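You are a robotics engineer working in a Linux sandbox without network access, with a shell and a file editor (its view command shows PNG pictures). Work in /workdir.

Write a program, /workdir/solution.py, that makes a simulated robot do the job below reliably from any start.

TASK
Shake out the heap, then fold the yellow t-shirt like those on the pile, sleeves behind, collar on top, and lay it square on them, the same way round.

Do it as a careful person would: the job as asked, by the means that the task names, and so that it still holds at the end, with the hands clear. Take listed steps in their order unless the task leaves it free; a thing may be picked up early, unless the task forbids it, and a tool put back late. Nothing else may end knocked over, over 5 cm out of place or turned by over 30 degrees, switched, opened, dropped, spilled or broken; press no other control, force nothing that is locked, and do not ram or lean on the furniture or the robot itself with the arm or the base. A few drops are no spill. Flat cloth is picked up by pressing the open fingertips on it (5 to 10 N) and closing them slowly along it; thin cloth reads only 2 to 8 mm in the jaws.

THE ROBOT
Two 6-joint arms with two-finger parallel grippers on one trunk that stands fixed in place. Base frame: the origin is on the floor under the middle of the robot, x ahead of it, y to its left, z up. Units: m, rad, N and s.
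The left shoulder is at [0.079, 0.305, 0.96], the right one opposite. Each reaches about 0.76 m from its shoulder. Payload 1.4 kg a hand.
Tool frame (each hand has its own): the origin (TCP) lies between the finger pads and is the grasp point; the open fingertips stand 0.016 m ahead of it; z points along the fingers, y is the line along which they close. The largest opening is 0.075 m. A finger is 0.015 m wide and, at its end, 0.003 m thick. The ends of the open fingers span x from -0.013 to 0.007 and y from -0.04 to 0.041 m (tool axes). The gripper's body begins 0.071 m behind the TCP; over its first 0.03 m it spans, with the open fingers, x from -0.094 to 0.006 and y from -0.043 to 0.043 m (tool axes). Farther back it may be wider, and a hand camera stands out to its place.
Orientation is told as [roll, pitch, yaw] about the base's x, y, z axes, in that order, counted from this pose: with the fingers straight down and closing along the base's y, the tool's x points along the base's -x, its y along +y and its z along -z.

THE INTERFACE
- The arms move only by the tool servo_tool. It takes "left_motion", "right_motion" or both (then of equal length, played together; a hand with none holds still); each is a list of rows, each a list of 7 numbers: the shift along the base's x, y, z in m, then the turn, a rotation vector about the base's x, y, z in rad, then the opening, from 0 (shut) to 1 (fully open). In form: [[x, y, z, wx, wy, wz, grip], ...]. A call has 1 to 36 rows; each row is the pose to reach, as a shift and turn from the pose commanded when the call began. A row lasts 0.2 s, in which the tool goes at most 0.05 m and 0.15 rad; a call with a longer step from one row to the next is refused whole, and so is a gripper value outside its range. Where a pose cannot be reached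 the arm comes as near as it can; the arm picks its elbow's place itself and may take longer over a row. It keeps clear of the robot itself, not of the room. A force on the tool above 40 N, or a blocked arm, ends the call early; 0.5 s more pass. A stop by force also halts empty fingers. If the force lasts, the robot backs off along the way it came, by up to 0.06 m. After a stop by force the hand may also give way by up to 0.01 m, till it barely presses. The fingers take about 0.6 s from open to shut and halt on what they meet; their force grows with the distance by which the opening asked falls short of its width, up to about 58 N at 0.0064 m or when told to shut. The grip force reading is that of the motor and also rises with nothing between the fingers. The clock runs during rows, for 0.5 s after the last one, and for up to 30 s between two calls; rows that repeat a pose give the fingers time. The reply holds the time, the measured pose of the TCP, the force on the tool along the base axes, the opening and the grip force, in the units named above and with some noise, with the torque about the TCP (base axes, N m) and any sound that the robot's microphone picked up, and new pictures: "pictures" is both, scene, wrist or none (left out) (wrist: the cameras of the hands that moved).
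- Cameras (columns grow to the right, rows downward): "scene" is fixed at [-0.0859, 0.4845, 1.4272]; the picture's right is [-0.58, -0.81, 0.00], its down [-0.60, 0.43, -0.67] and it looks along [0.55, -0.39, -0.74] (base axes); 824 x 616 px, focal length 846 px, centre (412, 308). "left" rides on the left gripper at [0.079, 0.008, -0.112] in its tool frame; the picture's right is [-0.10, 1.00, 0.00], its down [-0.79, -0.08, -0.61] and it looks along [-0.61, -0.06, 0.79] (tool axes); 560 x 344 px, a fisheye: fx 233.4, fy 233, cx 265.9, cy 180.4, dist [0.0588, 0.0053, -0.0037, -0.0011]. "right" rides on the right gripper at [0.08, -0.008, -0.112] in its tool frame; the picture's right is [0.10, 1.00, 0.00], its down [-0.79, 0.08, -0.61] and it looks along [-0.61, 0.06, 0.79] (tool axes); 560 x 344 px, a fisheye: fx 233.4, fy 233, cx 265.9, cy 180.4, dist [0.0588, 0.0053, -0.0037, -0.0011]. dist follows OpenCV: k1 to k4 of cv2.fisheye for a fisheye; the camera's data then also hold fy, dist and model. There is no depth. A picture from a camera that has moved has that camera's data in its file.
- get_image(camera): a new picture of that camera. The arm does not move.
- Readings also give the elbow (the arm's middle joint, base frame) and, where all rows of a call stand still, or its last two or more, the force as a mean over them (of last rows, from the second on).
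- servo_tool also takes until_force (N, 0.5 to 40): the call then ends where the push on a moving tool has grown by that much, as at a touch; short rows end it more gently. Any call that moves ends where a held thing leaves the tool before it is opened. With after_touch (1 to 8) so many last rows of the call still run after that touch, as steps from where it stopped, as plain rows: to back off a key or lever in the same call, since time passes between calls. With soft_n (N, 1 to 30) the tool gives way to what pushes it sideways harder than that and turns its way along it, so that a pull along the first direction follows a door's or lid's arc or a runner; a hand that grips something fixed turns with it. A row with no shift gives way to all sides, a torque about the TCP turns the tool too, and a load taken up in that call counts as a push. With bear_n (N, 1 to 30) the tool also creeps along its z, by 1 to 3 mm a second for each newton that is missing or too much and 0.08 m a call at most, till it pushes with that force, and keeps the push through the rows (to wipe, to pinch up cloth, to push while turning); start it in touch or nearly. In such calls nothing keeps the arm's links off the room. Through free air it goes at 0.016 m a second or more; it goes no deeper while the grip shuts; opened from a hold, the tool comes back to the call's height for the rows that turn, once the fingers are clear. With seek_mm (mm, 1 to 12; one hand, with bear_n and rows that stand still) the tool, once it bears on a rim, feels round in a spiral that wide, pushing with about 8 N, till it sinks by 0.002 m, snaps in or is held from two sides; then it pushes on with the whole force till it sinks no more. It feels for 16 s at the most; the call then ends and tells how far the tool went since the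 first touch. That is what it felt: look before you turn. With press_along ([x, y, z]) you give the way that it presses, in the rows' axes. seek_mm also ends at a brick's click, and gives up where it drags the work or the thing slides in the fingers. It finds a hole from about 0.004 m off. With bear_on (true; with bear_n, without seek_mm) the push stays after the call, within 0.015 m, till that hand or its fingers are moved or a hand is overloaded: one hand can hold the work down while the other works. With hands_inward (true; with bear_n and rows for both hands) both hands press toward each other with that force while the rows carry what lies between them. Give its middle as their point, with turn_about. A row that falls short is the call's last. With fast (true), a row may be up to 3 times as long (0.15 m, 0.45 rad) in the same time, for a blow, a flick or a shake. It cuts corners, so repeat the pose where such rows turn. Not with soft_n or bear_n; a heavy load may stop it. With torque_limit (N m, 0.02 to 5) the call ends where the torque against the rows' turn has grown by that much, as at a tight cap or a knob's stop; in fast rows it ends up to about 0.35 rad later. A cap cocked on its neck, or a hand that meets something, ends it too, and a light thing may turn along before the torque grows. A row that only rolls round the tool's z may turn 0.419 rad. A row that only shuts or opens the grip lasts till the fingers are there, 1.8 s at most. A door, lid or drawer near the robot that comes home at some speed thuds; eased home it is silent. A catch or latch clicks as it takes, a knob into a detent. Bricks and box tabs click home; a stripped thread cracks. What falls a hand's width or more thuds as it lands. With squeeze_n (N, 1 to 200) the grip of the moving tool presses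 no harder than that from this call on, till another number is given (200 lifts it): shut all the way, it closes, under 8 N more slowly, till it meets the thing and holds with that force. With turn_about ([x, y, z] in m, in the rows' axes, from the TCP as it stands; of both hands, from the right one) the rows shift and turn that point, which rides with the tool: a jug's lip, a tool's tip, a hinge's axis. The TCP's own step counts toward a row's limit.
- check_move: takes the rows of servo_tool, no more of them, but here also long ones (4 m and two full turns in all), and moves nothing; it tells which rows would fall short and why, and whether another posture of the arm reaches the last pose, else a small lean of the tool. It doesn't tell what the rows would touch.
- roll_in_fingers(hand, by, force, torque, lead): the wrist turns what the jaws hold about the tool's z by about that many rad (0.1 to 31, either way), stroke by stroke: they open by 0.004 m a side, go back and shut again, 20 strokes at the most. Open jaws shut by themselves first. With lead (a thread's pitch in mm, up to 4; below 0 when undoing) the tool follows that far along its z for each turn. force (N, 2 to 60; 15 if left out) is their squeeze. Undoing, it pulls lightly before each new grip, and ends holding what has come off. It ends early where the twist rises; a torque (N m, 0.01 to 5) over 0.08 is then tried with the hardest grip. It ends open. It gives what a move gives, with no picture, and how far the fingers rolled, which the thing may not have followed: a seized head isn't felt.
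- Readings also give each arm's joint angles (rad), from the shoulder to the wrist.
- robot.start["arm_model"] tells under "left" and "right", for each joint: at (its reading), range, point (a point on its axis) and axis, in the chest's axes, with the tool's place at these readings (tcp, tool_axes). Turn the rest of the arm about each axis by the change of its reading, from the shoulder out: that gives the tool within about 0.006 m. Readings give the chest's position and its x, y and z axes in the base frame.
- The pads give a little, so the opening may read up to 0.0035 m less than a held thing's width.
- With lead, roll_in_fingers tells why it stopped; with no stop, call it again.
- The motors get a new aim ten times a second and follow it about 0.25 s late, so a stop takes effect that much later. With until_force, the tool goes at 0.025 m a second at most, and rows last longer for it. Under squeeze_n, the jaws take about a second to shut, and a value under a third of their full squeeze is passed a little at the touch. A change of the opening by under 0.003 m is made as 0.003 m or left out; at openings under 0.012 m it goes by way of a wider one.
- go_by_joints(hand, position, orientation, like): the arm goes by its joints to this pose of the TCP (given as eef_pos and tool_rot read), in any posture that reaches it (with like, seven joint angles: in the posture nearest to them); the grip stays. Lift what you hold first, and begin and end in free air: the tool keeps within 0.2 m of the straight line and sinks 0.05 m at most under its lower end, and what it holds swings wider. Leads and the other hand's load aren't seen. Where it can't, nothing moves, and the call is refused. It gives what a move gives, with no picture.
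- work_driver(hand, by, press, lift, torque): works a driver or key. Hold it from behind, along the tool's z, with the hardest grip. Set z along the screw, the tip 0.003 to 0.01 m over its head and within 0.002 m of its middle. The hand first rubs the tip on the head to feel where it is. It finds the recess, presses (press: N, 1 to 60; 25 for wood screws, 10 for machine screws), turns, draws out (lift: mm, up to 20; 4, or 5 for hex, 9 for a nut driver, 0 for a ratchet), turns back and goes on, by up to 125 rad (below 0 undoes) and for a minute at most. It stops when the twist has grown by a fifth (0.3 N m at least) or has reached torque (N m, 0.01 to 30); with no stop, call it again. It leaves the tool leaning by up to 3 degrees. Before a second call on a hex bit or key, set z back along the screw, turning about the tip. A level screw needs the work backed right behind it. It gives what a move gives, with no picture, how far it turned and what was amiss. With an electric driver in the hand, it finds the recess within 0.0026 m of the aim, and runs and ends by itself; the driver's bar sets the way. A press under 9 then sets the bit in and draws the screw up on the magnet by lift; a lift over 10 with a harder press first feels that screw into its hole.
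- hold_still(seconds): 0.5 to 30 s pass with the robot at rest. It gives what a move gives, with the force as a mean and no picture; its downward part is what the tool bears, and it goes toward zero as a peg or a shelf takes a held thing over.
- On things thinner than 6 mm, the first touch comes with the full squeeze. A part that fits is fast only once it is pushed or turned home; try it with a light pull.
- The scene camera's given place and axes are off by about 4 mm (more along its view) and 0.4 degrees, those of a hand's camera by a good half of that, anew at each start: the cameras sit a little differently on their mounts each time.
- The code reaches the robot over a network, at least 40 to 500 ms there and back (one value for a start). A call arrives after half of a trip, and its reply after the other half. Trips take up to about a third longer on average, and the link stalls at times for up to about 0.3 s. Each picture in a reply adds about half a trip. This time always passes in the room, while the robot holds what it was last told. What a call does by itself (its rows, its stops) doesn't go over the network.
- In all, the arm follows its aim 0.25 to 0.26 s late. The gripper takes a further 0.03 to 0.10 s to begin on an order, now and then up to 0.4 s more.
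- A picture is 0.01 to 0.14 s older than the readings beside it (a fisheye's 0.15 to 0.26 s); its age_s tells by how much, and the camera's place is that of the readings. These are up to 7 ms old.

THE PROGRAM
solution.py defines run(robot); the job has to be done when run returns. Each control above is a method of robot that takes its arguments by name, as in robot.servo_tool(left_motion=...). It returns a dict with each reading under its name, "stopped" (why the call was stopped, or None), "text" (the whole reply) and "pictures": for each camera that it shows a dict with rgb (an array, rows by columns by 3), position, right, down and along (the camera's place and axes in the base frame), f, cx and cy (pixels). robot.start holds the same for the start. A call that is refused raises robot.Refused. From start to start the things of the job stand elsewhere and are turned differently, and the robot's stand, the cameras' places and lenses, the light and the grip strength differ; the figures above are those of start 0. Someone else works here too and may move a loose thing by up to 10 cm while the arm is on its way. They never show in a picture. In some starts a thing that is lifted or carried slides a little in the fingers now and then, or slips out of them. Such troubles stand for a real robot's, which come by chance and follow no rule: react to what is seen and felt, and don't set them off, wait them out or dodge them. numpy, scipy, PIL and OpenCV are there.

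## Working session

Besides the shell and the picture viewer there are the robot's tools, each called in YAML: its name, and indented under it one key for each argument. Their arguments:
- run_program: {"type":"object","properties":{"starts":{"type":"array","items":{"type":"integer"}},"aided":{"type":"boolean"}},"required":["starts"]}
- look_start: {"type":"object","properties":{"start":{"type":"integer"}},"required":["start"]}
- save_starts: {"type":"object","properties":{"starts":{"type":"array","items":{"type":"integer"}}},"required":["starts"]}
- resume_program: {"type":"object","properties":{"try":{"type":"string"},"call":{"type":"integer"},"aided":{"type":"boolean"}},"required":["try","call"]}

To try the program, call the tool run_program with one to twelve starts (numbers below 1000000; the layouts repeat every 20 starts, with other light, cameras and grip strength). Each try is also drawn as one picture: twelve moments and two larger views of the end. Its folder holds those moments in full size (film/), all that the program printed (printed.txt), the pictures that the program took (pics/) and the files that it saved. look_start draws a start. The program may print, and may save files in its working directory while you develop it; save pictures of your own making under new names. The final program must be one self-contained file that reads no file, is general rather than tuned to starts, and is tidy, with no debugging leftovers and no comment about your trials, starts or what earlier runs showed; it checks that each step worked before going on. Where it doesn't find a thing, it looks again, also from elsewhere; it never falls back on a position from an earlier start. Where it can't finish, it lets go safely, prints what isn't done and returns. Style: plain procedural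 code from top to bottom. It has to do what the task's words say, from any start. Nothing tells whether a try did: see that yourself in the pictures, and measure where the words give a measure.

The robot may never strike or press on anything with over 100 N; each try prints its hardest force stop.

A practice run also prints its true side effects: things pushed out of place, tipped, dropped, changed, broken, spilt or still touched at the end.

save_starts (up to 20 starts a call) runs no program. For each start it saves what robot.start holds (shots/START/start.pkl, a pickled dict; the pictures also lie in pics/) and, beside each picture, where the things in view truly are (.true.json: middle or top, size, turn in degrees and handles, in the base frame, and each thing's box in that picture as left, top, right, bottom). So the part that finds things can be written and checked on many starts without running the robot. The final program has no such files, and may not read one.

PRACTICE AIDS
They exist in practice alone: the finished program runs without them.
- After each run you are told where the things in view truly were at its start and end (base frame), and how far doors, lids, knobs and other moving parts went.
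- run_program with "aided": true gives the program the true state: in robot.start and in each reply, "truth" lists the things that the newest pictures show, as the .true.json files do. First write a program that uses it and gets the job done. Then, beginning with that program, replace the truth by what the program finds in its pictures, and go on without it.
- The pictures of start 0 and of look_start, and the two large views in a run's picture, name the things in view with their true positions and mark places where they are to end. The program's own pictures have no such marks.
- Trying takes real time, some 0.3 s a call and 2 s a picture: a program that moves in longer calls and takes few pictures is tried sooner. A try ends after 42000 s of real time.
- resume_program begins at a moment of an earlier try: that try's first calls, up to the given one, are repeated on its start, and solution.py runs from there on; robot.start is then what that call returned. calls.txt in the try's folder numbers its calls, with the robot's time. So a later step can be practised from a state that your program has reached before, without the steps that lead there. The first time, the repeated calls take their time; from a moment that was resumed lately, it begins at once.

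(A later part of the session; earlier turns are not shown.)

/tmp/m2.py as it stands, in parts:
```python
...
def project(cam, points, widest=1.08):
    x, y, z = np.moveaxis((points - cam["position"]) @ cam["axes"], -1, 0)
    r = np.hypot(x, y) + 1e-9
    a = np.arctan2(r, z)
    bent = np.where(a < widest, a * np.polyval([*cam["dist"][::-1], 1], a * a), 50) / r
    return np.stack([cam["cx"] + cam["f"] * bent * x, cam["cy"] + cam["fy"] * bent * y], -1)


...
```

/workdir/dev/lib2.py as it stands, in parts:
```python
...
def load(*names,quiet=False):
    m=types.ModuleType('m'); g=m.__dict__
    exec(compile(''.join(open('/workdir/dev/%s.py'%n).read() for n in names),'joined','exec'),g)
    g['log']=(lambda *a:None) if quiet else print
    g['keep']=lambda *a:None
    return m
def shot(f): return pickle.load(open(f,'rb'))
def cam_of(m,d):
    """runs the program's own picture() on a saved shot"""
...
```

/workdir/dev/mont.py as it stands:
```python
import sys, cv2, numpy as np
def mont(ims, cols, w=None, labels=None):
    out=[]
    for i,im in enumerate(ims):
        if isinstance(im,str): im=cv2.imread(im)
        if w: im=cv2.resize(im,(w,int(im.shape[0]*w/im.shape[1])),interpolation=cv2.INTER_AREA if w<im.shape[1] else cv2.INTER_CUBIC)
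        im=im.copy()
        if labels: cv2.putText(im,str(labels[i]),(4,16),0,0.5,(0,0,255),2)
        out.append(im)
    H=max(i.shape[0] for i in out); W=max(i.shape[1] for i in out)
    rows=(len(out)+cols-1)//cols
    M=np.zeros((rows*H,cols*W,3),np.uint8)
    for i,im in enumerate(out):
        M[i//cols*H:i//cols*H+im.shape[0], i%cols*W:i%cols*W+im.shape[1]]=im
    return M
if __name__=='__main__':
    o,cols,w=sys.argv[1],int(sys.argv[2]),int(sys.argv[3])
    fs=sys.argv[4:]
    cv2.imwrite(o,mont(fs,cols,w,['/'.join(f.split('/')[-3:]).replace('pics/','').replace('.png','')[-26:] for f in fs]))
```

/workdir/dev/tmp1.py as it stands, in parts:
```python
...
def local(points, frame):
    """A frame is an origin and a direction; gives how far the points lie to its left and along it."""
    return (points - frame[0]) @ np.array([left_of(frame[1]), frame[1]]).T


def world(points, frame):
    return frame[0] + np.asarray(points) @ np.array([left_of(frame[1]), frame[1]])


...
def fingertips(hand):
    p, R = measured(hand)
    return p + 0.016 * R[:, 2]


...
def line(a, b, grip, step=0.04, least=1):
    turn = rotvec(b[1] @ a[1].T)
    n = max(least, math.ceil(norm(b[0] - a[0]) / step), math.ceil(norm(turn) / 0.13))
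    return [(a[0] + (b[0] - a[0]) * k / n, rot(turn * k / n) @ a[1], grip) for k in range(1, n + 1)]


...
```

```bash
cd /workdir; cat > /tmp/t5.py <<'E'
import sys; sys.path.insert(0,'/workdir/dev')
from lib2 import *
m=load('m1','m2','m3','m4',quiet=True); A=np.array; ims=[]
cases=[('027_start24',(A([0.083,0.589]),A([0.37,0.929]))),('027_start31',(A([0.077,0.619]),A([0.678,0.735]))),('026_start21',(A([0.018,0.651]),A([0.869,0.495]))),('024_start21',(A([0.018,0.651]),A([0.869,0.495])))]
for tag,z in (('towing',0.755),('laid',0.80)):
  for r,pile in cases:
    fs=sorted(glob.glob('runs/%s/shot_*left_%s.pkl'%(r,tag)))
    if not fs: ims.append(np.zeros((500,400,3),np.uint8)); continue
    d=shot(fs[0]); cam=cam_of(m,d)
    us=np.arange(0.2,-0.2,-0.001); ws=np.arange(0.34,-0.16,-0.001); U,W=np.meshgrid(us,ws)
    P=np.dstack([m.world(np.dstack([U,W]),pile),np.full(U.shape,z)]); pix=m.project(cam,P).astype(np.float32)
    im=cv2.remap(cam['rgb'],pix[...,0],pix[...,1],cv2.INTER_LINEAR)[...,::-1].copy()
    q=lambda u,w:(int((0.2-u)*1000),int((0.34-w)*1000))
    cv2.rectangle(im,q(0.0945,0.1145),q(-0.0945,-0.1145),(0,0,255),1)
    for u in (0.0945,0,-0.0945): cv2.line(im,q(u,0.115),q(u,0.34),(255,0,0),1)
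    cv2.circle(im,q(*m.local(m.fingertips('left')[:2],pile)),4,(0,255,0),-1)
    ims.append(im)
cv2.imwrite('view/a.png',mont(ims,4,None))
E
python3 /tmp/t5.py
```

```text
(no output)
```

View /workdir/view/a.png

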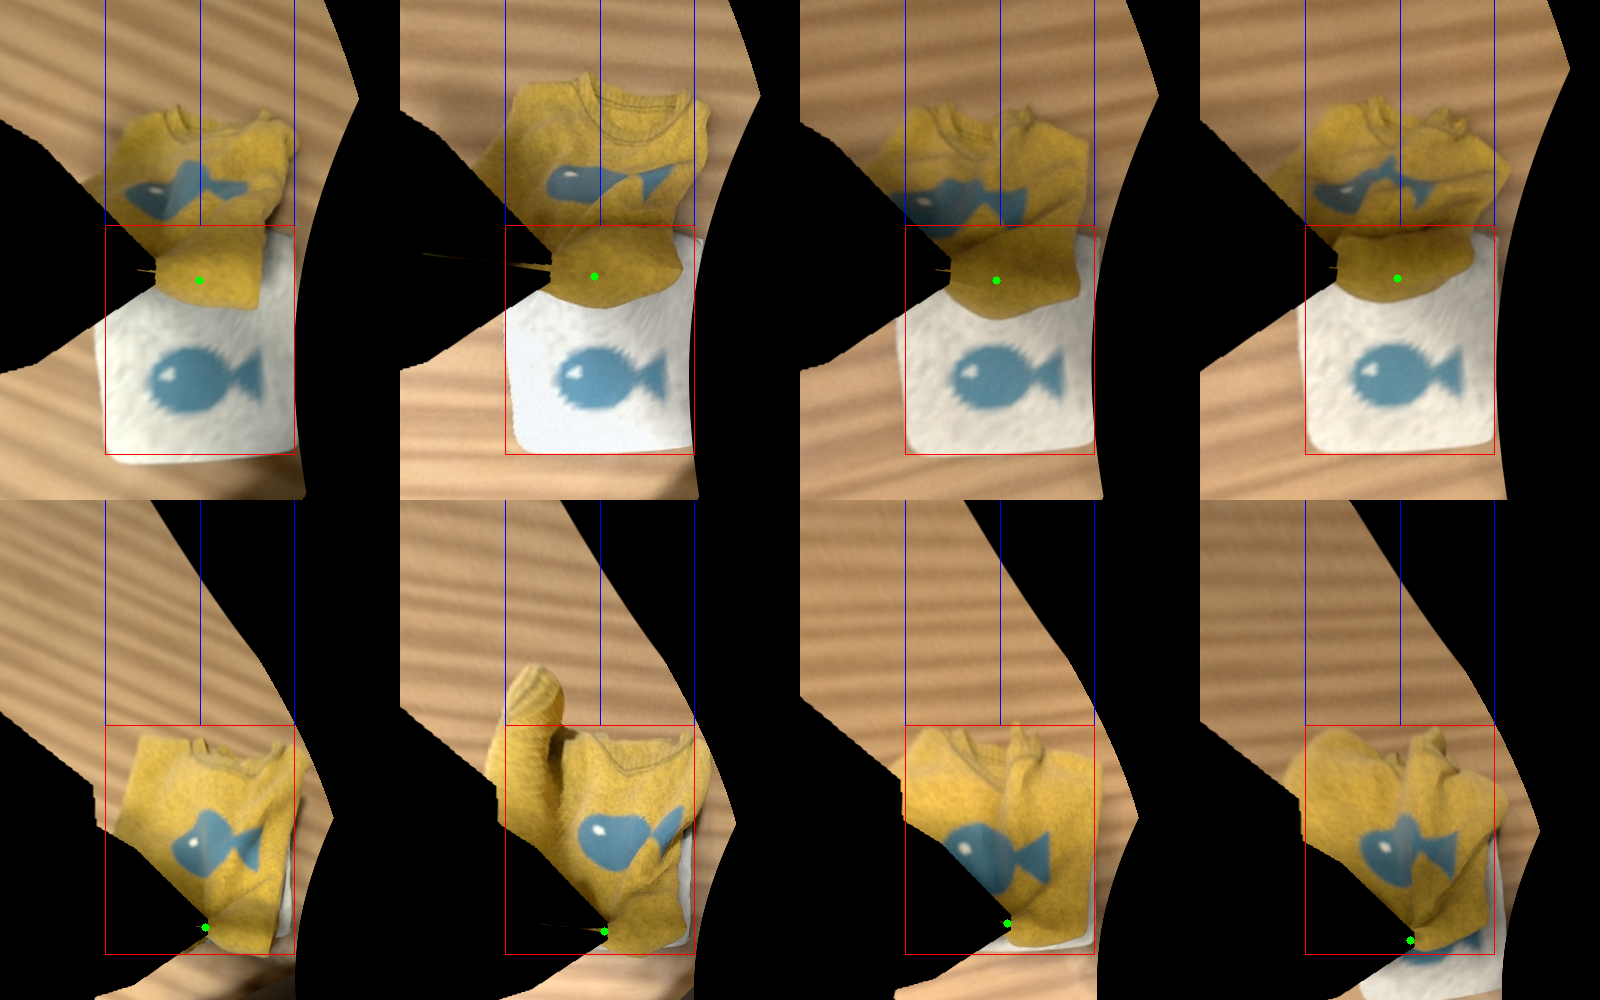

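```bash
cd /workdir/dev; wc -l m1.py m2.py devlog.py m3.py m4.py; cat m1.py
```

```text
  357 m1.py
  260 m2.py
   19 devlog.py
  172 m3.py
  408 m4.py
 1216 total
"""Shakes out the yellow t-shirt, folds it and lays it on the pile.

The shirt is lifted, shaken and laid out until it lies flat on its front. Both sides are folded
onto its back and the hem onto the shoulders. It is then turned over and drawn onto the pile.
"""
import itertools
import math
import pickle  #DEV
import time  #DEV

import cv2
import numpy as np
from scipy.ndimage import gaussian_filter1d, maximum_filter1d
from scipy.optimize import least_squares
from scipy.spatial.transform import Rotation
np.set_printoptions(precision=3, suppress=True, linewidth=200)  #DEV

# The robot
HANDS = ("left", "right")
BASE = {"left": np.array([0.06, 0.3, 0.96]), "right": np.array([0.06, -0.3, 0.96])}
LOW = np.array([-2.5, -1.5, 0.06, -1.51, -1.5, -2.03])
HIGH = np.array([2.5, 2.03, 3.03, 1.51, 1.5, 2.03])
UP = np.array([0.0, 0.0, 1.0])
DOWN = np.diag([-1.0, 1.0, -1.0])
TOOL = np.array([0.044, 0.0, 0.1663])
WIDEST = 0.075
BEAM = (np.array([-0.166, -0.435, 0.8]), np.array([0.166, 0.435, 0.86]))
SHELL = np.array([[x, side * y, z, radius] for side in (1, -1) for x, y, z, radius in (
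    (0.005, 0.02, 0.01, 0.002), (0.004, 0.03, -0.043, 0.005), (-0.039, 0.018, -0.034, 0.015), (0.091, 0, -0.119, 0.01),
    (-0.004, 0.035, -0.065, 0.01), (-0.076, 0.025, -0.067, 0.023), (-0.049, 0, -0.144, 0.026))])
TIPS = np.array([[0.007, 0, 0.016], [-0.013, 0, 0.016]])
HULL = np.array([[x, y, -0.071] for x in (-0.094, 0.006) for y in (-0.055, 0, 0.055)]
                + [[x, y, -0.035] for x in (-0.045, 0.007) for y in (-0.05, 0, 0.05)]
                + [[x, y, z] for x in (0.062, 0.1) for y in (-0.022, 0.022) for z in (-0.095, -0.13)])
FINGER = np.array([[0.008, -0.001, 0.018], [0.008, 0.005, 0.018], [-0.014, -0.001, 0.018], [-0.014, 0.005, 0.018],
                   [0.008, -0.001, -0.065], [0.008, 0.03, -0.045], [0.008, 0.03, -0.065], [-0.07, -0.001, -0.05],
                   [-0.07, 0.03, -0.05]])
PALM = np.array([[x, y, z] for x in (0.008, -0.02, -0.09) for y in (-0.046, 0.046) for z in (-0.06, -0.085)])
LOOKOUT = np.array([-0.12, -0.04, 1.02, 1.38, -0.07, -1.88])
LEANS = sorted(itertools.product(np.arange(-2, 2, 0.08), repeat=2), key=np.linalg.norm)[:1400]

# The table and the shirts
TABLE_Z = 0.74
WALL = (np.array([0.7071, -0.7071]), 0.575)
PILE_Z = 0.782
TOW_Z = PILE_Z + 0.073
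SHIRT_WIDTH, SHIRT_LENGTH = 0.31, 0.425
FOLDED_WIDTH, FOLDED_LENGTH = 0.189, 0.229
PRINT_OFFSET = 0.035

# The map of the table as seen from above
CELL = 0.002
CORNER = np.array([-0.25, -0.25])
GRID = np.stack(np.meshgrid(np.arange(-0.25, 0.95, CELL), np.arange(-0.25, 1.1, CELL)), -1)

S = {}


class Trouble(Exception):
    """A step did not work."""


def log(*a):  #DEV
    with open("log.txt", "a") as f:  #DEV
        print(*a, file=f)  #DEV
#DEV
#DEV
# ---------------------------------------------------------------- geometry

def rot(v):
    return cv2.Rodrigues(np.asarray(v, float))[0]


def rotvec(R):
    return Rotation.from_matrix(R).as_rotvec()


def norm(v):
    return np.linalg.norm(v, axis=-1)


def unit(v):
    return np.asarray(v, float) / (norm(v) + 1e-12)


def wrap(a):
    return (a + np.pi) % (2 * np.pi) - np.pi


def at(xy, z):
    return np.array([xy[0], xy[1], z])


def heading(a):
    return np.stack([np.cos(a), np.sin(a)], -1)


def bearing(v):
    return math.atan2(v[1], v[0])


def left_of(v):
    return np.stack([-v[..., 1], v[..., 0]], -1)


def local(points, frame):
    """A frame is an origin and a direction; gives how far the points lie to its left and along it."""
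    return (points - frame[0]) @ np.array([left_of(frame[1]), frame[1]]).T


def world(points, frame):
    return frame[0] + np.asarray(points) @ np.array([left_of(frame[1]), frame[1]])


def off_pile(points, pile):
    """How far the points lie outside of the pile's edges."""
    return norm(np.maximum(np.abs(local(points, pile)) - [FOLDED_WIDTH / 2, FOLDED_LENGTH / 2], 0))


def ground(xy):
    return PILE_Z if S["pile"] and off_pile(xy, S["pile"]) < 0.01 else TABLE_Z


# ---------------------------------------------------------------- the arms

def forward(hand, q):
    out = at(heading(q[0]), 0)
    a = q[1] + q[2] + q[3]
    upper, fore, last, across = (math.sin(b) * out + math.cos(b) * UP
                                 for b in (q[1], q[1] + q[2] - 0.24, a, a + np.pi / 2))
    wrist = BASE[hand] + 0.02 * out + 0.264 * upper + 0.2522 * fore + 0.074 * last
    R = np.column_stack([across, np.cross(UP, out), last]) @ rot([-q[4], 0, 0]) @ rot([0, 0, q[5]])
    return wrist + R @ TOOL, R


def inverse(hand, p, R):
    """The joint angles for a pose, whatever their ranges."""
    w = p - R @ TOOL - BASE[hand]
    az = bearing(w)
    out, side = at(heading(az), 0), at(heading(az + np.pi / 2), 0)
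    a = math.atan2(R[:, 2] @ out, R[2, 2])
    if a < -0.6:
        a += 2 * np.pi
    across = math.cos(a) * out - math.sin(a) * UP
    r, h = w @ out - 0.02 - 0.074 * math.sin(a), w[2] - 0.074 * math.cos(a)
    c = min(1, max(-1, (r * r + h * h - 0.264 ** 2 - 0.2522 ** 2) / (2 * 0.264 * 0.2522)))
    bend = math.acos(c)
    first = math.atan2(r, h) - math.atan2(0.2522 * math.sin(bend), 0.264 + 0.2522 * c)
    return np.array([az, first, bend + 0.24, a - first - bend - 0.24, math.asin(min(1, max(-1, R[:, 2] @ side))),
                     math.atan2(-(across @ R[:, 1]), across @ R[:, 0])])


def azimuth(hand, p):
    return bearing(p[:2] - BASE[hand][:2])


def posed(yaw, lean):
    """The tool turned by yaw, its fingers leaning toward the level vector lean by its length."""
    return rot([lean[1], -lean[0], 0]) @ rot(yaw * UP) @ DOWN


def split(R):
    """The yaw and the lean of an orientation."""
    lean = unit(R[:2, 2]) * math.acos(np.clip(-R[2, 2], -1, 1))
    return bearing((rot([-lean[1], lean[0], 0]) @ R @ DOWN)[:, 0]), lean


def room(p, R):
    """How far the gripper stays from the beam, the shoulders and the wall."""
    x, y, z = balls = (p + SHELL[:, :3] @ R.T).T
    to_beam = norm(np.maximum(np.maximum(BEAM[0] - balls.T, balls.T - BEAM[1]), 0))
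    to_shoulder = norm(np.column_stack([x, np.abs(y), np.maximum(z - 0.02, 0.96)]) - BASE["left"]) - 0.065
    return (np.min([to_beam, to_shoulder, WALL[1] - WALL[0] @ [x, y]], 0) - SHELL[:, 3]).min()


def allowed(hand, p, R, floor=TABLE_Z, slack=0.0):
    """Whether the arm reaches the pose with the gripper clear of the table, the wall and the robot."""
    q = inverse(hand, p, R)
    return (q[2] > 0.55 + 14 * slack and np.all(q > LOW + slack) and np.all(q < HIGH - slack)
            and p[2] + (HULL @ R[2]).min() > floor + 0.012 and room(p, R) > 0.008 + 0.4 * slack)


def clearance(poses):
    """About how much room is left between the two arms."""
    parts = []
    for hand, (p, R) in poses.items():
        q = inverse(hand, p, R)
        elbow = BASE[hand] + at((0.02 + 0.264 * math.sin(q[1])) * heading(q[0]), 0.264 * math.cos(q[1]))
        joints = [BASE[hand], elbow, p - R @ TOOL, p + R @ [-0.044, 0, -0.09]]
        links = np.vstack([np.linspace(a, b, 10) for a, b in zip(joints, joints[1:])])
        parts.append((np.vstack([links, p + HULL @ R.T]), np.r_[[0.035] * len(links), [0] * len(HULL)]))
    (a, thick_a), (b, thick_b) = parts
    return (norm(a[:, None] - b) - thick_a[:, None] - thick_b).min()


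def pose_at(hand, p, yaw, lean=(0, 0), slack=0.01):
    """A pose at p, or else just above it, with the yaw and the lean nearest to those wished."""
    az = azimuth(hand, p)
    yaw = az + np.clip(wrap(yaw - az), -1.8, 1.8)
    for rise in np.arange(0, 0.1, 0.015):
        for extra in LEANS:
            R = posed(yaw, np.add(lean, extra))
            if allowed(hand, p + rise * UP, R, slack=slack):
                return p + rise * UP, R
    raise Trouble("a place is out of reach")


def turned_yaw(hand, p, turn):
    """The yaw at p for a hand that turns by so much on its way there, as far as its wrist allows."""
    here, R = measured(hand)
    roll = wrap(split(R)[0] - azimuth(hand, here)) + turn + azimuth(hand, here) - azimuth(hand, p)
    return azimuth(hand, p) + np.clip(roll, -1.8, 1.8)


def lifted(hand, pose, rise):
    return pose_at(hand, pose[0] + rise * UP, *split(pose[1]))


def stance(hand, edge, way, bite, lean=(0, 0), roll=0.0, dip=0.09):
    """How to stand on the cloth with one fingertip bite inside its edge and the other one outside; or None.

    Gives place, orientation, closing direction and opening. The outer finger dips a little lower, so that
    it scoops the cloth toward the inner one. Where the edge is too far away the bite goes deeper.
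    """
    best = None
    for depth in bite + np.array([0, 0.012, 0.025, 0.04]):
        spot, opening = edge + depth * way, min(depth + 0.018, WIDEST)
        az = azimuth(hand, spot)
        for off, flip in itertools.product(sorted(np.arange(-1.4, 1.41, 0.1), key=abs), (0, np.pi)):
            axis = heading(bearing(way) + off)
            yaw = az + wrap(bearing(axis) + np.pi / 2 + flip - az)
            wish = heading(yaw) @ lean
            for tilt in sorted(np.arange(-0.56, 0.57, 0.07), key=lambda t: abs(t - wish)):
                cost = abs(off) + 0.6 * abs(tilt - wish) + 0.15 * abs(yaw - az - roll) + 25 * (depth - bite)
                if best and cost >= best[0]:
                    break
                R = rot(dip * np.cross(at(axis, 0), UP)) @ posed(yaw, tilt * heading(yaw))
                tips = TIPS @ R.T
                lowest = np.average(tips, 0, np.exp(-(tips[:, 2] - tips[:, 2].min()) / 0.004))
                p = at(spot - opening / 2 * axis - lowest[:2], ground(spot) - tips[:, 2].min())
                if (allowed(hand, p, R, slack=0.02) and allowed(hand, p + 0.04 * UP, R)
                        and allowed(hand, p + at(opening / 2 * axis, -0.015), R, floor=0, slack=0.01)):
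                    best = (cost, p, R, axis, opening)
                    break
    return best and best[1:]


def measured(hand):
    reply = S["reply"]
    return np.array(reply[hand + "_eef_pos"]), Rotation.from_euler("xyz", reply[hand + "_tool_rot"]).as_matrix() @ DOWN


def fingertips(hand):
    p, R = measured(hand)
    return p + 0.016 * R[:, 2]


def holds(hand):
    return S["grip"][hand] == 0 and 0.0012 < S["reply"][hand + "_opening"] < 0.035


def play(paths, rest=0, pressing=False, **options):
    """paths: hand -> rows of place, orientation and grip. So many rows of rest follow.

    A move counts from where the hand stands, or from its last command if it is pressing on something.
    """
    count = max(map(len, paths.values())) + rest
    paths = {h: [(*S["origin"][h], None)] + rows + rows[-1:] * (count - len(rows)) for h, rows in paths.items()}
    for i in range(0, count, 36):
        motions, goals = {}, {h: rows[i:i + 37][-1] for h, rows in paths.items()}
        for h, rows in paths.items():
            p0, R0, _ = rows[i]
            motions[h + "_motion"] = [[*map(float, p - p0), *map(float, rotvec(R @ R0.T)), float(g)]
                                      for p, R, g in rows[i + 1:i + 37]]
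        t0 = time.time()  #DEV
        try:
            S["reply"] = S["robot"].servo_tool(**motions, **options)
        except S["robot"].Refused as refusal:
            raise Trouble(f"a move was refused: {refusal}")
        for h, (p, R, g) in goals.items():  #DEV
            r, m = S["reply"], measured(h)  #DEV
            log("  t=%.1f (%.0fs)" % (r["t"], time.time() - t0), h, "to", p, "y%.1f" % split(R)[0], np.round(split(R)[1], 1), "err", m[0] - p, rotvec(m[1] @ R.T), "F", r[h + "_force"], "open", r[h + "_opening"], r["stopped"] or "", [v for k, v in r.items() if k.startswith(h + " hand")] or "", r.get("sound", ""))  #DEV
        for h, (p, R, grip) in goals.items():
            S["grip"][h], S["origin"][h] = grip, measured(h)
        if S["reply"]["stopped"]:
            raise Trouble(f"a move was stopped: {S['reply']['stopped']}")
        if any(norm(measured(h)[0] - p) > 0.045 or norm(rotvec(measured(h)[1] @ R.T)) > 0.3 for h, (p, R, _) in goals.items()):
            raise Trouble("an arm fell short of its goal")
        if pressing:
            S["origin"].update({h: goal[:2] for h, goal in goals.items()})


def line(a, b, grip, step=0.04, least=1):
    turn = rotvec(b[1] @ a[1].T)
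    n = max(least, math.ceil(norm(b[0] - a[0]) / step), math.ceil(norm(turn) / 0.13))
    return [(a[0] + (b[0] - a[0]) * k / n, rot(turn * k / n) @ a[1], grip) for k in range(1, n + 1)]


def into_rows(paths, grip, step):
    """Cuts finely drawn paths of equal length into the rows of a move."""
    costs = [[max(norm(b[0] - a[0]) / step, norm(rotvec(b[1] @ a[1].T)) / 0.14, 1e-6) for a, b in zip(path, path[1:])]
             for path in paths.values()]
    clock = np.concatenate([[0], np.cumsum(np.max(costs, 0))])
    marks = np.interp(np.linspace(0, clock[-1], math.ceil(clock[-1]) + 1)[1:], clock, np.arange(len(clock)))
    rows = {h: [] for h in paths}
    for (h, path), mark in itertools.product(paths.items(), marks):
        i = min(int(mark), len(path) - 2)
        (p, R), (p1, R1) = path[i:i + 2]
        rows[h].append((p + (p1 - p) * (mark - i), rot(rotvec(R1 @ R.T) * (mark - i)) @ R, grip))
    return rows


def swing(hand, goal, grip):
    """Rows that take an empty hand to the goal by its joints."""
    start = S["origin"][hand]
    joints = np.linspace(inverse(hand, *start), inverse(hand, *goal), 25)[1:-1]
    return into_rows({hand: [start] + [forward(hand, q) for q in joints] + [goal]}, grip, 0.047)[hand]


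def carry_path(hand, points, R_end, counts):
    """Poses through the points that lean outward as far as the arm needs."""
    p0, R0 = S["origin"][hand]
    (yaw0, lean0), (yaw1, lean1) = split(R0), split(R_end)
    yaw0 = azimuth(hand, p0) + wrap(yaw0 - azimuth(hand, p0))
    yaw1 = azimuth(hand, points[-1]) + wrap(yaw1 - azimuth(hand, points[-1]))
    legs = [np.linspace(a, b, n + 1)[1:] for a, b, n in zip([p0] + points, points, counts)]
    places = np.vstack([p0] + legs)
    outward = np.array([azimuth(hand, p) for p in places])
    yaws = np.clip(np.linspace(yaw0, yaw1, len(places)), outward - 1.9, outward + 1.9)
    leans = np.linspace(lean0, lean1, len(places))
    needs = [0]
    for p, yaw, lean, out in zip(places[1:], yaws[1:], leans[1:], heading(outward[1:])):
        fitting = (e + 0.03 * (e > 0) for e in np.arange(0, 2.1, 0.04) if allowed(hand, p, posed(yaw, lean + e * out)))
        needs.append(next(fitting, needs[-1]))
    gone = np.concatenate([[0], np.cumsum(norm(np.diff(places, axis=0)))])
    path = [(p0, R0)]
    for p, yaw, lean, out, need, s in list(zip(places, yaws, leans, heading(outward), needs, gone))[1:]:
        early = min(np.max(needs - 3 * np.abs(gone - s)), 6 * s, 6 * (gone[-1] - s))
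        R = posed(yaw, lean + max(early, need) * out)
        path.append((p, R if allowed(hand, p, R) else posed(yaw, lean + need * out)))
    return path


def move_held(rows, **options):
    play(rows, **options)
    if not all(map(holds, rows)):
        raise Trouble("the shirt slipped out of the fingers")


def carry(plans, step=0.047):
    """plans: hand -> (places on the way, last pose). The hands pass their places together."""
    points = {h: [*via, end[0]] for h, (via, end) in plans.items()}
    legs = np.max([norm(np.diff([S["origin"][h][0]] + points[h], axis=0)) for h in plans], 0)
    counts = np.maximum(np.ceil(legs / 0.012).astype(int), 2)
    move_held(into_rows({h: carry_path(h, points[h], end[1], counts) for h, (_, end) in plans.items()}, 0, step))
```

```bash
cd /workdir/dev; cat m2.py
```

```text
# ---------------------------------------------------------------- seeing

def cells(xy):
    return (np.asarray(xy) - CORNER) / CELL


def disc(radius):
    size = 2 * round(radius / CELL) + 1
    return cv2.getStructuringElement(cv2.MORPH_ELLIPSE, (size, size))


def grown(mask, radius):
    return cv2.dilate(mask.astype(np.uint8), disc(radius)) > 0


def sample(image, points):
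    where = cells(points).astype(np.float32)
    return cv2.remap(image.astype(np.float32), where[..., 0], where[..., 1], cv2.INTER_LINEAR)


def project(cam, points, widest=1.08):
    x, y, z = np.moveaxis((points - cam["position"]) @ cam["axes"], -1, 0)
    r = np.hypot(x, y) + 1e-9
    a = np.arctan2(r, z)
    bent = np.where(a < widest, a * np.polyval([*cam["dist"][::-1], 1], a * a), 50) / r
    return np.stack([cam["cx"] + cam["f"] * bent * x, cam["cy"] + cam["fy"] * bent * y], -1)


def picture(hand, tag=""):
    """A new picture from the hand's camera, with the gripper blacked out."""
    reply = S["robot"].get_image(camera=hand)
    keep(hand, tag, reply)  #DEV
    cam = dict(reply["pictures"][hand])
    p, R = measured(hand)
    cam.update(rgb=np.maximum(cam["rgb"], 1), position=np.array(cam["position"]), tcp=p,
               axes=np.column_stack([cam["right"], cam["down"], cam["along"]]))
    finger = FINGER + [0, S["reply"][hand + "_opening"] / 2, 0]
    for part in (finger, finger * [1, -1, 1], PALM):
        cv2.fillConvexPoly(cam["rgb"], cv2.convexHull(np.int32(project(cam, p + part @ R.T, 3))), (0, 0, 0))
    return cam


def from_above(cam, z, turn=(0, 0, 0)):
    """The picture as a map, if all lay at the height z and the hand were off by turn (camera axes)."""
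    points = (np.dstack([GRID, np.full(GRID.shape[:2], z)]) - cam["tcp"]) @ rot(cam["axes"] @ turn) + cam["tcp"]
    pixels = project(cam, points).astype(np.float32)
    top = cv2.remap(cam["rgb"], pixels[..., 0], pixels[..., 1], cv2.INTER_LINEAR)
    return top * ~grown(top.max(-1) == 0, CELL)[..., None]


def colours(top):
    """Masks of the yellow cloth, the bare wood, the blue print and pale things."""
    rgb = cv2.GaussianBlur(top.astype(np.float32), (0, 0), 0.8) + 4
    red, green = np.log(rgb[..., 0] / rgb[..., 1]), np.log(rgb[..., 1] / rgb[..., 2])
    score = green - 2 * red
    lit = (rgb.max(-1) > 28) & (top.max(-1) > 0)
    warm = lit & (red > 0.14) & (green > 0.18) & (score < 0.15)
    cast, warmth = -0.15, 0.7
    if warm.sum() > 500:
        cast, warmth = np.clip(np.median(score[warm]), -0.35, 0.05), np.median((red + green)[warm])
    sure = lit & (score > cast + 0.45) & (green > 0.6)
    margin = np.clip(0.36 * (np.median(score[sure]) - cast), 0.22, 0.45) if sure.sum() > 100 else 0.35
    yellow = lit & (score > cast + margin) & (green > 0.42) & (red > -0.1)
    blue = lit & (red < -0.2) & (green < 0.25) & (rgb[..., 1] > 50)
    pale = lit & ~blue & (red + green < warmth - 0.33) & (rgb[..., 1] > 70)
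    return dict(yellow=yellow, blue=blue, pale=pale, wood=lit & ~yellow & ~pale & (red > 0.14) & (green > 0.18))


def largest(mask):
    """The outline of the mask's largest patch, and the patch with its holes filled."""
    mask = cv2.morphologyEx(mask.astype(np.uint8), cv2.MORPH_OPEN, disc(0.003))
    found = cv2.findContours(mask, cv2.RETR_EXTERNAL, cv2.CHAIN_APPROX_NONE)[0]
    if not found:
        return np.zeros((0, 2)), mask > 0
    best = max(found, key=cv2.contourArea)
    return best[:, 0] * CELL + CORNER, cv2.drawContours(np.zeros_like(mask), [best], -1, 1, -1) > 0


def read_view(cams, z):
    """A map from pictures of the lookout posture, with the shirt's patch and outline."""
    turn = np.linalg.solve(S["weight"], S["evidence"])
    top = from_above(cams[0], z, turn)
    for cam in cams[1:]:
        top = np.where(top.any(-1, keepdims=True), top, from_above(cam, z, turn))
    view = dict(colours(top), cam=cams[0], z=z, turn=turn, unseen=~top.any(-1), light=top[..., :2].mean(-1))
    view["top"] = top  #DEV
    patch = largest(view["yellow"])[1]
    view["outline"], view["patch"] = largest(view["yellow"] | (view["blue"] & grown(patch, 0.02)))
    return view


def shift_of(view, cam, xy, reach):
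    """How far the cloth round xy lies in a close picture from where the view has it, and how well the two agree."""
    close = colours(from_above(cam, view["z"]))
    steps = np.arange(-0.11, 0.111, CELL)
    wider = np.arange(-0.11 - reach, 0.111 + reach, CELL)
    window, area = (np.stack(np.meshgrid(s, s), -1) for s in (steps, wider))
    votes = sample(close["yellow"] | close["blue"], xy + window) - sample(close["wood"], xy + window)
    votes *= np.exp(-0.5 * (norm(window) / 0.05) ** 2).astype(np.float32)
    fit = cv2.matchTemplate(2 * sample(view["patch"], xy + area) - 1, votes, cv2.TM_CCORR)
    shifts = window[0, 0] - area[:fit.shape[0], :fit.shape[1]]
    best = np.unravel_index(np.argmax(fit - 200 * (norm(shifts) / reach) ** 2), fit.shape)
    return shifts[best], fit[best] / (np.abs(votes).sum() + 1)


def learn(view, xy, shift, doubt):
    """Refines the estimate of how far the hand is really turned in the lookout posture."""
    cam, point = view["cam"], at(xy, view["z"])
    ray = point - cam["position"]
    moves = np.cross(cam["axes"].T, point - cam["tcp"])
    J = (moves - np.outer(moves[:, 2] / ray[2], ray))[:, :2].T
    S["weight"] = S["weight"] + J.T @ J / doubt ** 2
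    S["evidence"] = S["evidence"] + J.T @ (shift + J @ view["turn"]) / doubt ** 2


def share(mask, frame, across, along):
    """The part of a rectangle in the frame that the mask covers."""
    return sample(mask, world(np.stack(np.meshgrid(np.linspace(*across, 40), np.linspace(*along, 40)), -1), frame)).mean()


def find_tips(view):
    """The corners and ends of the cloth, sharpest first: place, the way into the cloth, and bluntness."""
    outline, kernel = view["outline"], disc(0.035).astype(np.float32)
    blunt = sample(cv2.filter2D(view["patch"].astype(np.float32), -1, kernel / kernel.sum()), outline[None])[0]
    cloth = GRID[view["patch"]]
    tips = []
    for i in np.argsort(blunt):
        near = norm(outline - outline[i]) < 0.025
        if (blunt[i] < 0.42 or not tips) and blunt[i] <= blunt[near].min() and all(norm(outline[i] - t[0]) > 0.02 for t in tips):
            tips.append((outline[i], unit(cloth[norm(cloth - outline[i]) < 0.05].mean(0) - outline[i]), blunt[i]))
    return tips


def stitches(view, frame, across):
    """How plainly a dark line of stitches runs along the edge on which the frame stands."""
    strip = world(np.stack(np.meshgrid(np.linspace(*across, 80), np.arange(-0.03, 0.08, 0.001)), -1), frame)
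    edge = gaussian_filter1d((1 - sample(view["patch"], strip)[:59]).sum(0), 3).round().astype(int)
    light = np.log(5 + np.take_along_axis(sample(view["light"], strip), edge + np.arange(8, 29)[:, None], 0))
    dark = maximum_filter1d((light[:-8] + light[8:]) / 2 - light[4:-4], 3, axis=0)[1:-1]
    return np.quantile(dark, 0.2, axis=1).max()


def find_hem(view, tips, least):
    """The frame on the middle of the hem that points into the shirt, and the hem's width; or None."""
    best, patch = (least, None), view["patch"]
    for (right, _, blunt_right), (left, _, blunt_left) in itertools.permutations(tips, 2):
        half = norm(left - right) / 2
        if not 0.115 < half < 0.175:
            continue
        frame = ((left + right) / 2, -left_of(unit(left - right)))
        middle = (0.03 - half, half - 0.03)
        body = share(patch, frame, middle, (0.025, 0.13)) - share(patch, frame, (-half, half), (-0.06, -0.02))
        if body < 0.85:
            continue
        straight = share(patch, frame, middle, (0.003, 0.015)) - share(patch, frame, middle, (-0.015, -0.003))
        beside = max(share(patch, frame, (s * (half + 0.025), s * (half + 0.06)), (-0.03, 0.12)) for s in (1, -1))
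        score = (body + 0.3 * straight - 0.6 * beside - 3 * abs(2 * half - SHIRT_WIDTH) - max(blunt_left, blunt_right)
                 + 8 * min(stitches(view, frame, middle), 0.05))
        log("   hem?", right, left, "score %.2f body %.2f straight %.2f beside %.2f width %.3f seam %.3f" % (score, body, straight, beside, 2 * half, stitches(view, frame, middle)))  #DEV
        if score > best[0]:
            best = (score, (frame, 2 * half))
    return best[1]


def square_up(view, frame, sides):
    """Fits the frame to the hem and to the given sides of the shirt."""
    for window in (0.04, 0.025, 0.015):
        u, w = local(view["outline"], frame).T
        rows, gaps = [[1, 0, 0], [0, 1, 0], [0, 0, 0.5]], [0, 0, 0]
        for i in np.flatnonzero((np.abs(u) < 0.08 + 0.02 * len(sides)) & (np.abs(w) < window)):
            rows.append([0, 1, -u[i]])
            gaps.append(w[i])
        for side in sides:
            for i in np.flatnonzero((np.abs(u - side * SHIRT_WIDTH / 2) < window) & (w > 0.03) & (w < 0.21)):
                rows.append([1, 0, w[i]])
                gaps.append(u[i] - side * SHIRT_WIDTH / 2)
        across, along, turn = np.linalg.lstsq(np.array(rows), np.array(gaps), rcond=None)[0]
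        frame = (world([across, along], frame), heading(bearing(frame[1]) + turn))
    return frame


def follow(before, frame, view, side):
    """Finds a frame of an earlier view again, by the part of the outline that a fold on this side leaves alone."""
    def window(margin):
        return np.stack(np.meshgrid(np.arange(-140 - margin, 141 + margin), np.arange(-135 - margin, 136 + margin)), -1) * CELL

    centre = np.array([0, SHIRT_LENGTH / 2])
    middle = (world(centre, frame), frame[1])
    rim = grown(before["patch"], 0.02) & grown(~before["patch"], 0.02)
    votes = sample((2.0 * before["patch"] - 1) * rim, world(window(0), middle)) * (side * window(0)[..., 0] < 0.06)
    best = (0.6, None)
    for way in heading(bearing(frame[1]) + np.radians(np.arange(-15, 15.1, 1))):
        fit = cv2.matchTemplate(2 * sample(view["patch"], world(window(55), (middle[0], way))) - 1, votes, cv2.TM_CCORR)
        row, column = np.unravel_index(fit.argmax(), fit.shape)
        if fit.max() / np.abs(votes).sum() > best[0]:
            origin = world((np.array([column, row]) - 55) * CELL - centre, (middle[0], way))
            best = (fit.max() / np.abs(votes).sum(), (origin, way))
    log("FOLLOW", best)  #DEV
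    if not best[1]:
        raise Trouble("the shirt has lost its shape")
    return best[1]


def outermost(view, frame, side, along):
    """The point of the outline that lies farthest out on one side, within a stretch of the frame."""
    u, w = local(view["outline"], frame).T
    inside = (w > along[0]) & (w < along[1])
    if not inside.any():
        raise Trouble("the shirt is not where it lay")
    far = np.max(side * u[inside])
    return np.array([side * far, np.median(w[inside & (side * u > far - 0.005)])])


def ends_at(view, frame, across):
    """Where the cloth begins and ends along the frame, on a line parallel to it."""
    u, w = local(view["outline"], frame).T
    w = w[np.abs(u - across) < 0.008]
    if not len(w):
        raise Trouble("the shirt is not where it lay")
    return w.min(), w.max()


def print_of(view, cloth):
    """The middle and the area of the blue print that lies on the given cloth."""
    count, labels, stats, middles = cv2.connectedComponentsWithStats(view["blue"].astype(np.uint8))
    for i in 1 + np.argsort(-stats[1:, cv2.CC_STAT_AREA])[:6]:
        blob = labels == i
        if cloth[grown(blob, 0.016) & ~grown(blob, 0.008)].mean() > 0.6:
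            return middles[i] * CELL + CORNER, stats[i, cv2.CC_STAT_AREA] * CELL ** 2
    return None, 0.0


def fit_folded(votes, guesses, reach):
    """The frame, near one of the guesses, of the folded shirt's rectangle that takes in the most votes."""
    steps = np.arange(-0.13 - reach, 0.13 + reach, CELL)
    window = np.stack(np.meshgrid(steps, steps), -1)
    size = tuple(2 * round(s / 2 / CELL) + 1 for s in (FOLDED_WIDTH, FOLDED_LENGTH))
    best = None
    for guess in guesses:
        score = cv2.GaussianBlur(cv2.blur(sample(votes, world(window, guess)), size), (0, 0), 3)
        score -= 0.01 * (norm(window) / reach) ** 2 + (norm(window) > reach)
        i = np.unravel_index(score.argmax(), score.shape)
        if best is None or score[i] > best[0]:
            best = (score[i], (world(window[i], guess), guess[1]))
    return best


def find_folded(view, colour, collars=np.arange(0, 6.28, 0.1)):
    """The frame on the middle of a folded shirt of that colour that points to its collar; or None."""
    spot, area = print_of(view, view[colour])
    if area < 0.001:
        return None
    votes = (view[colour] | view["blue"]) * 1.0 - view["wood"]
    _, frame = fit_folded(votes, [(spot + PRINT_OFFSET * way, way) for way in heading(collars)], 0.02)
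    ways = heading(bearing(frame[1]) + np.radians(np.arange(-6, 6.1, 0.5)))
    score, frame = fit_folded(votes, [(frame[0], way) for way in ways], 0.03)
    log("FOLDED", colour, frame, "score %.2f print" % score, local(spot, frame), area)  #DEV
    return frame if score > 0.55 else None
```

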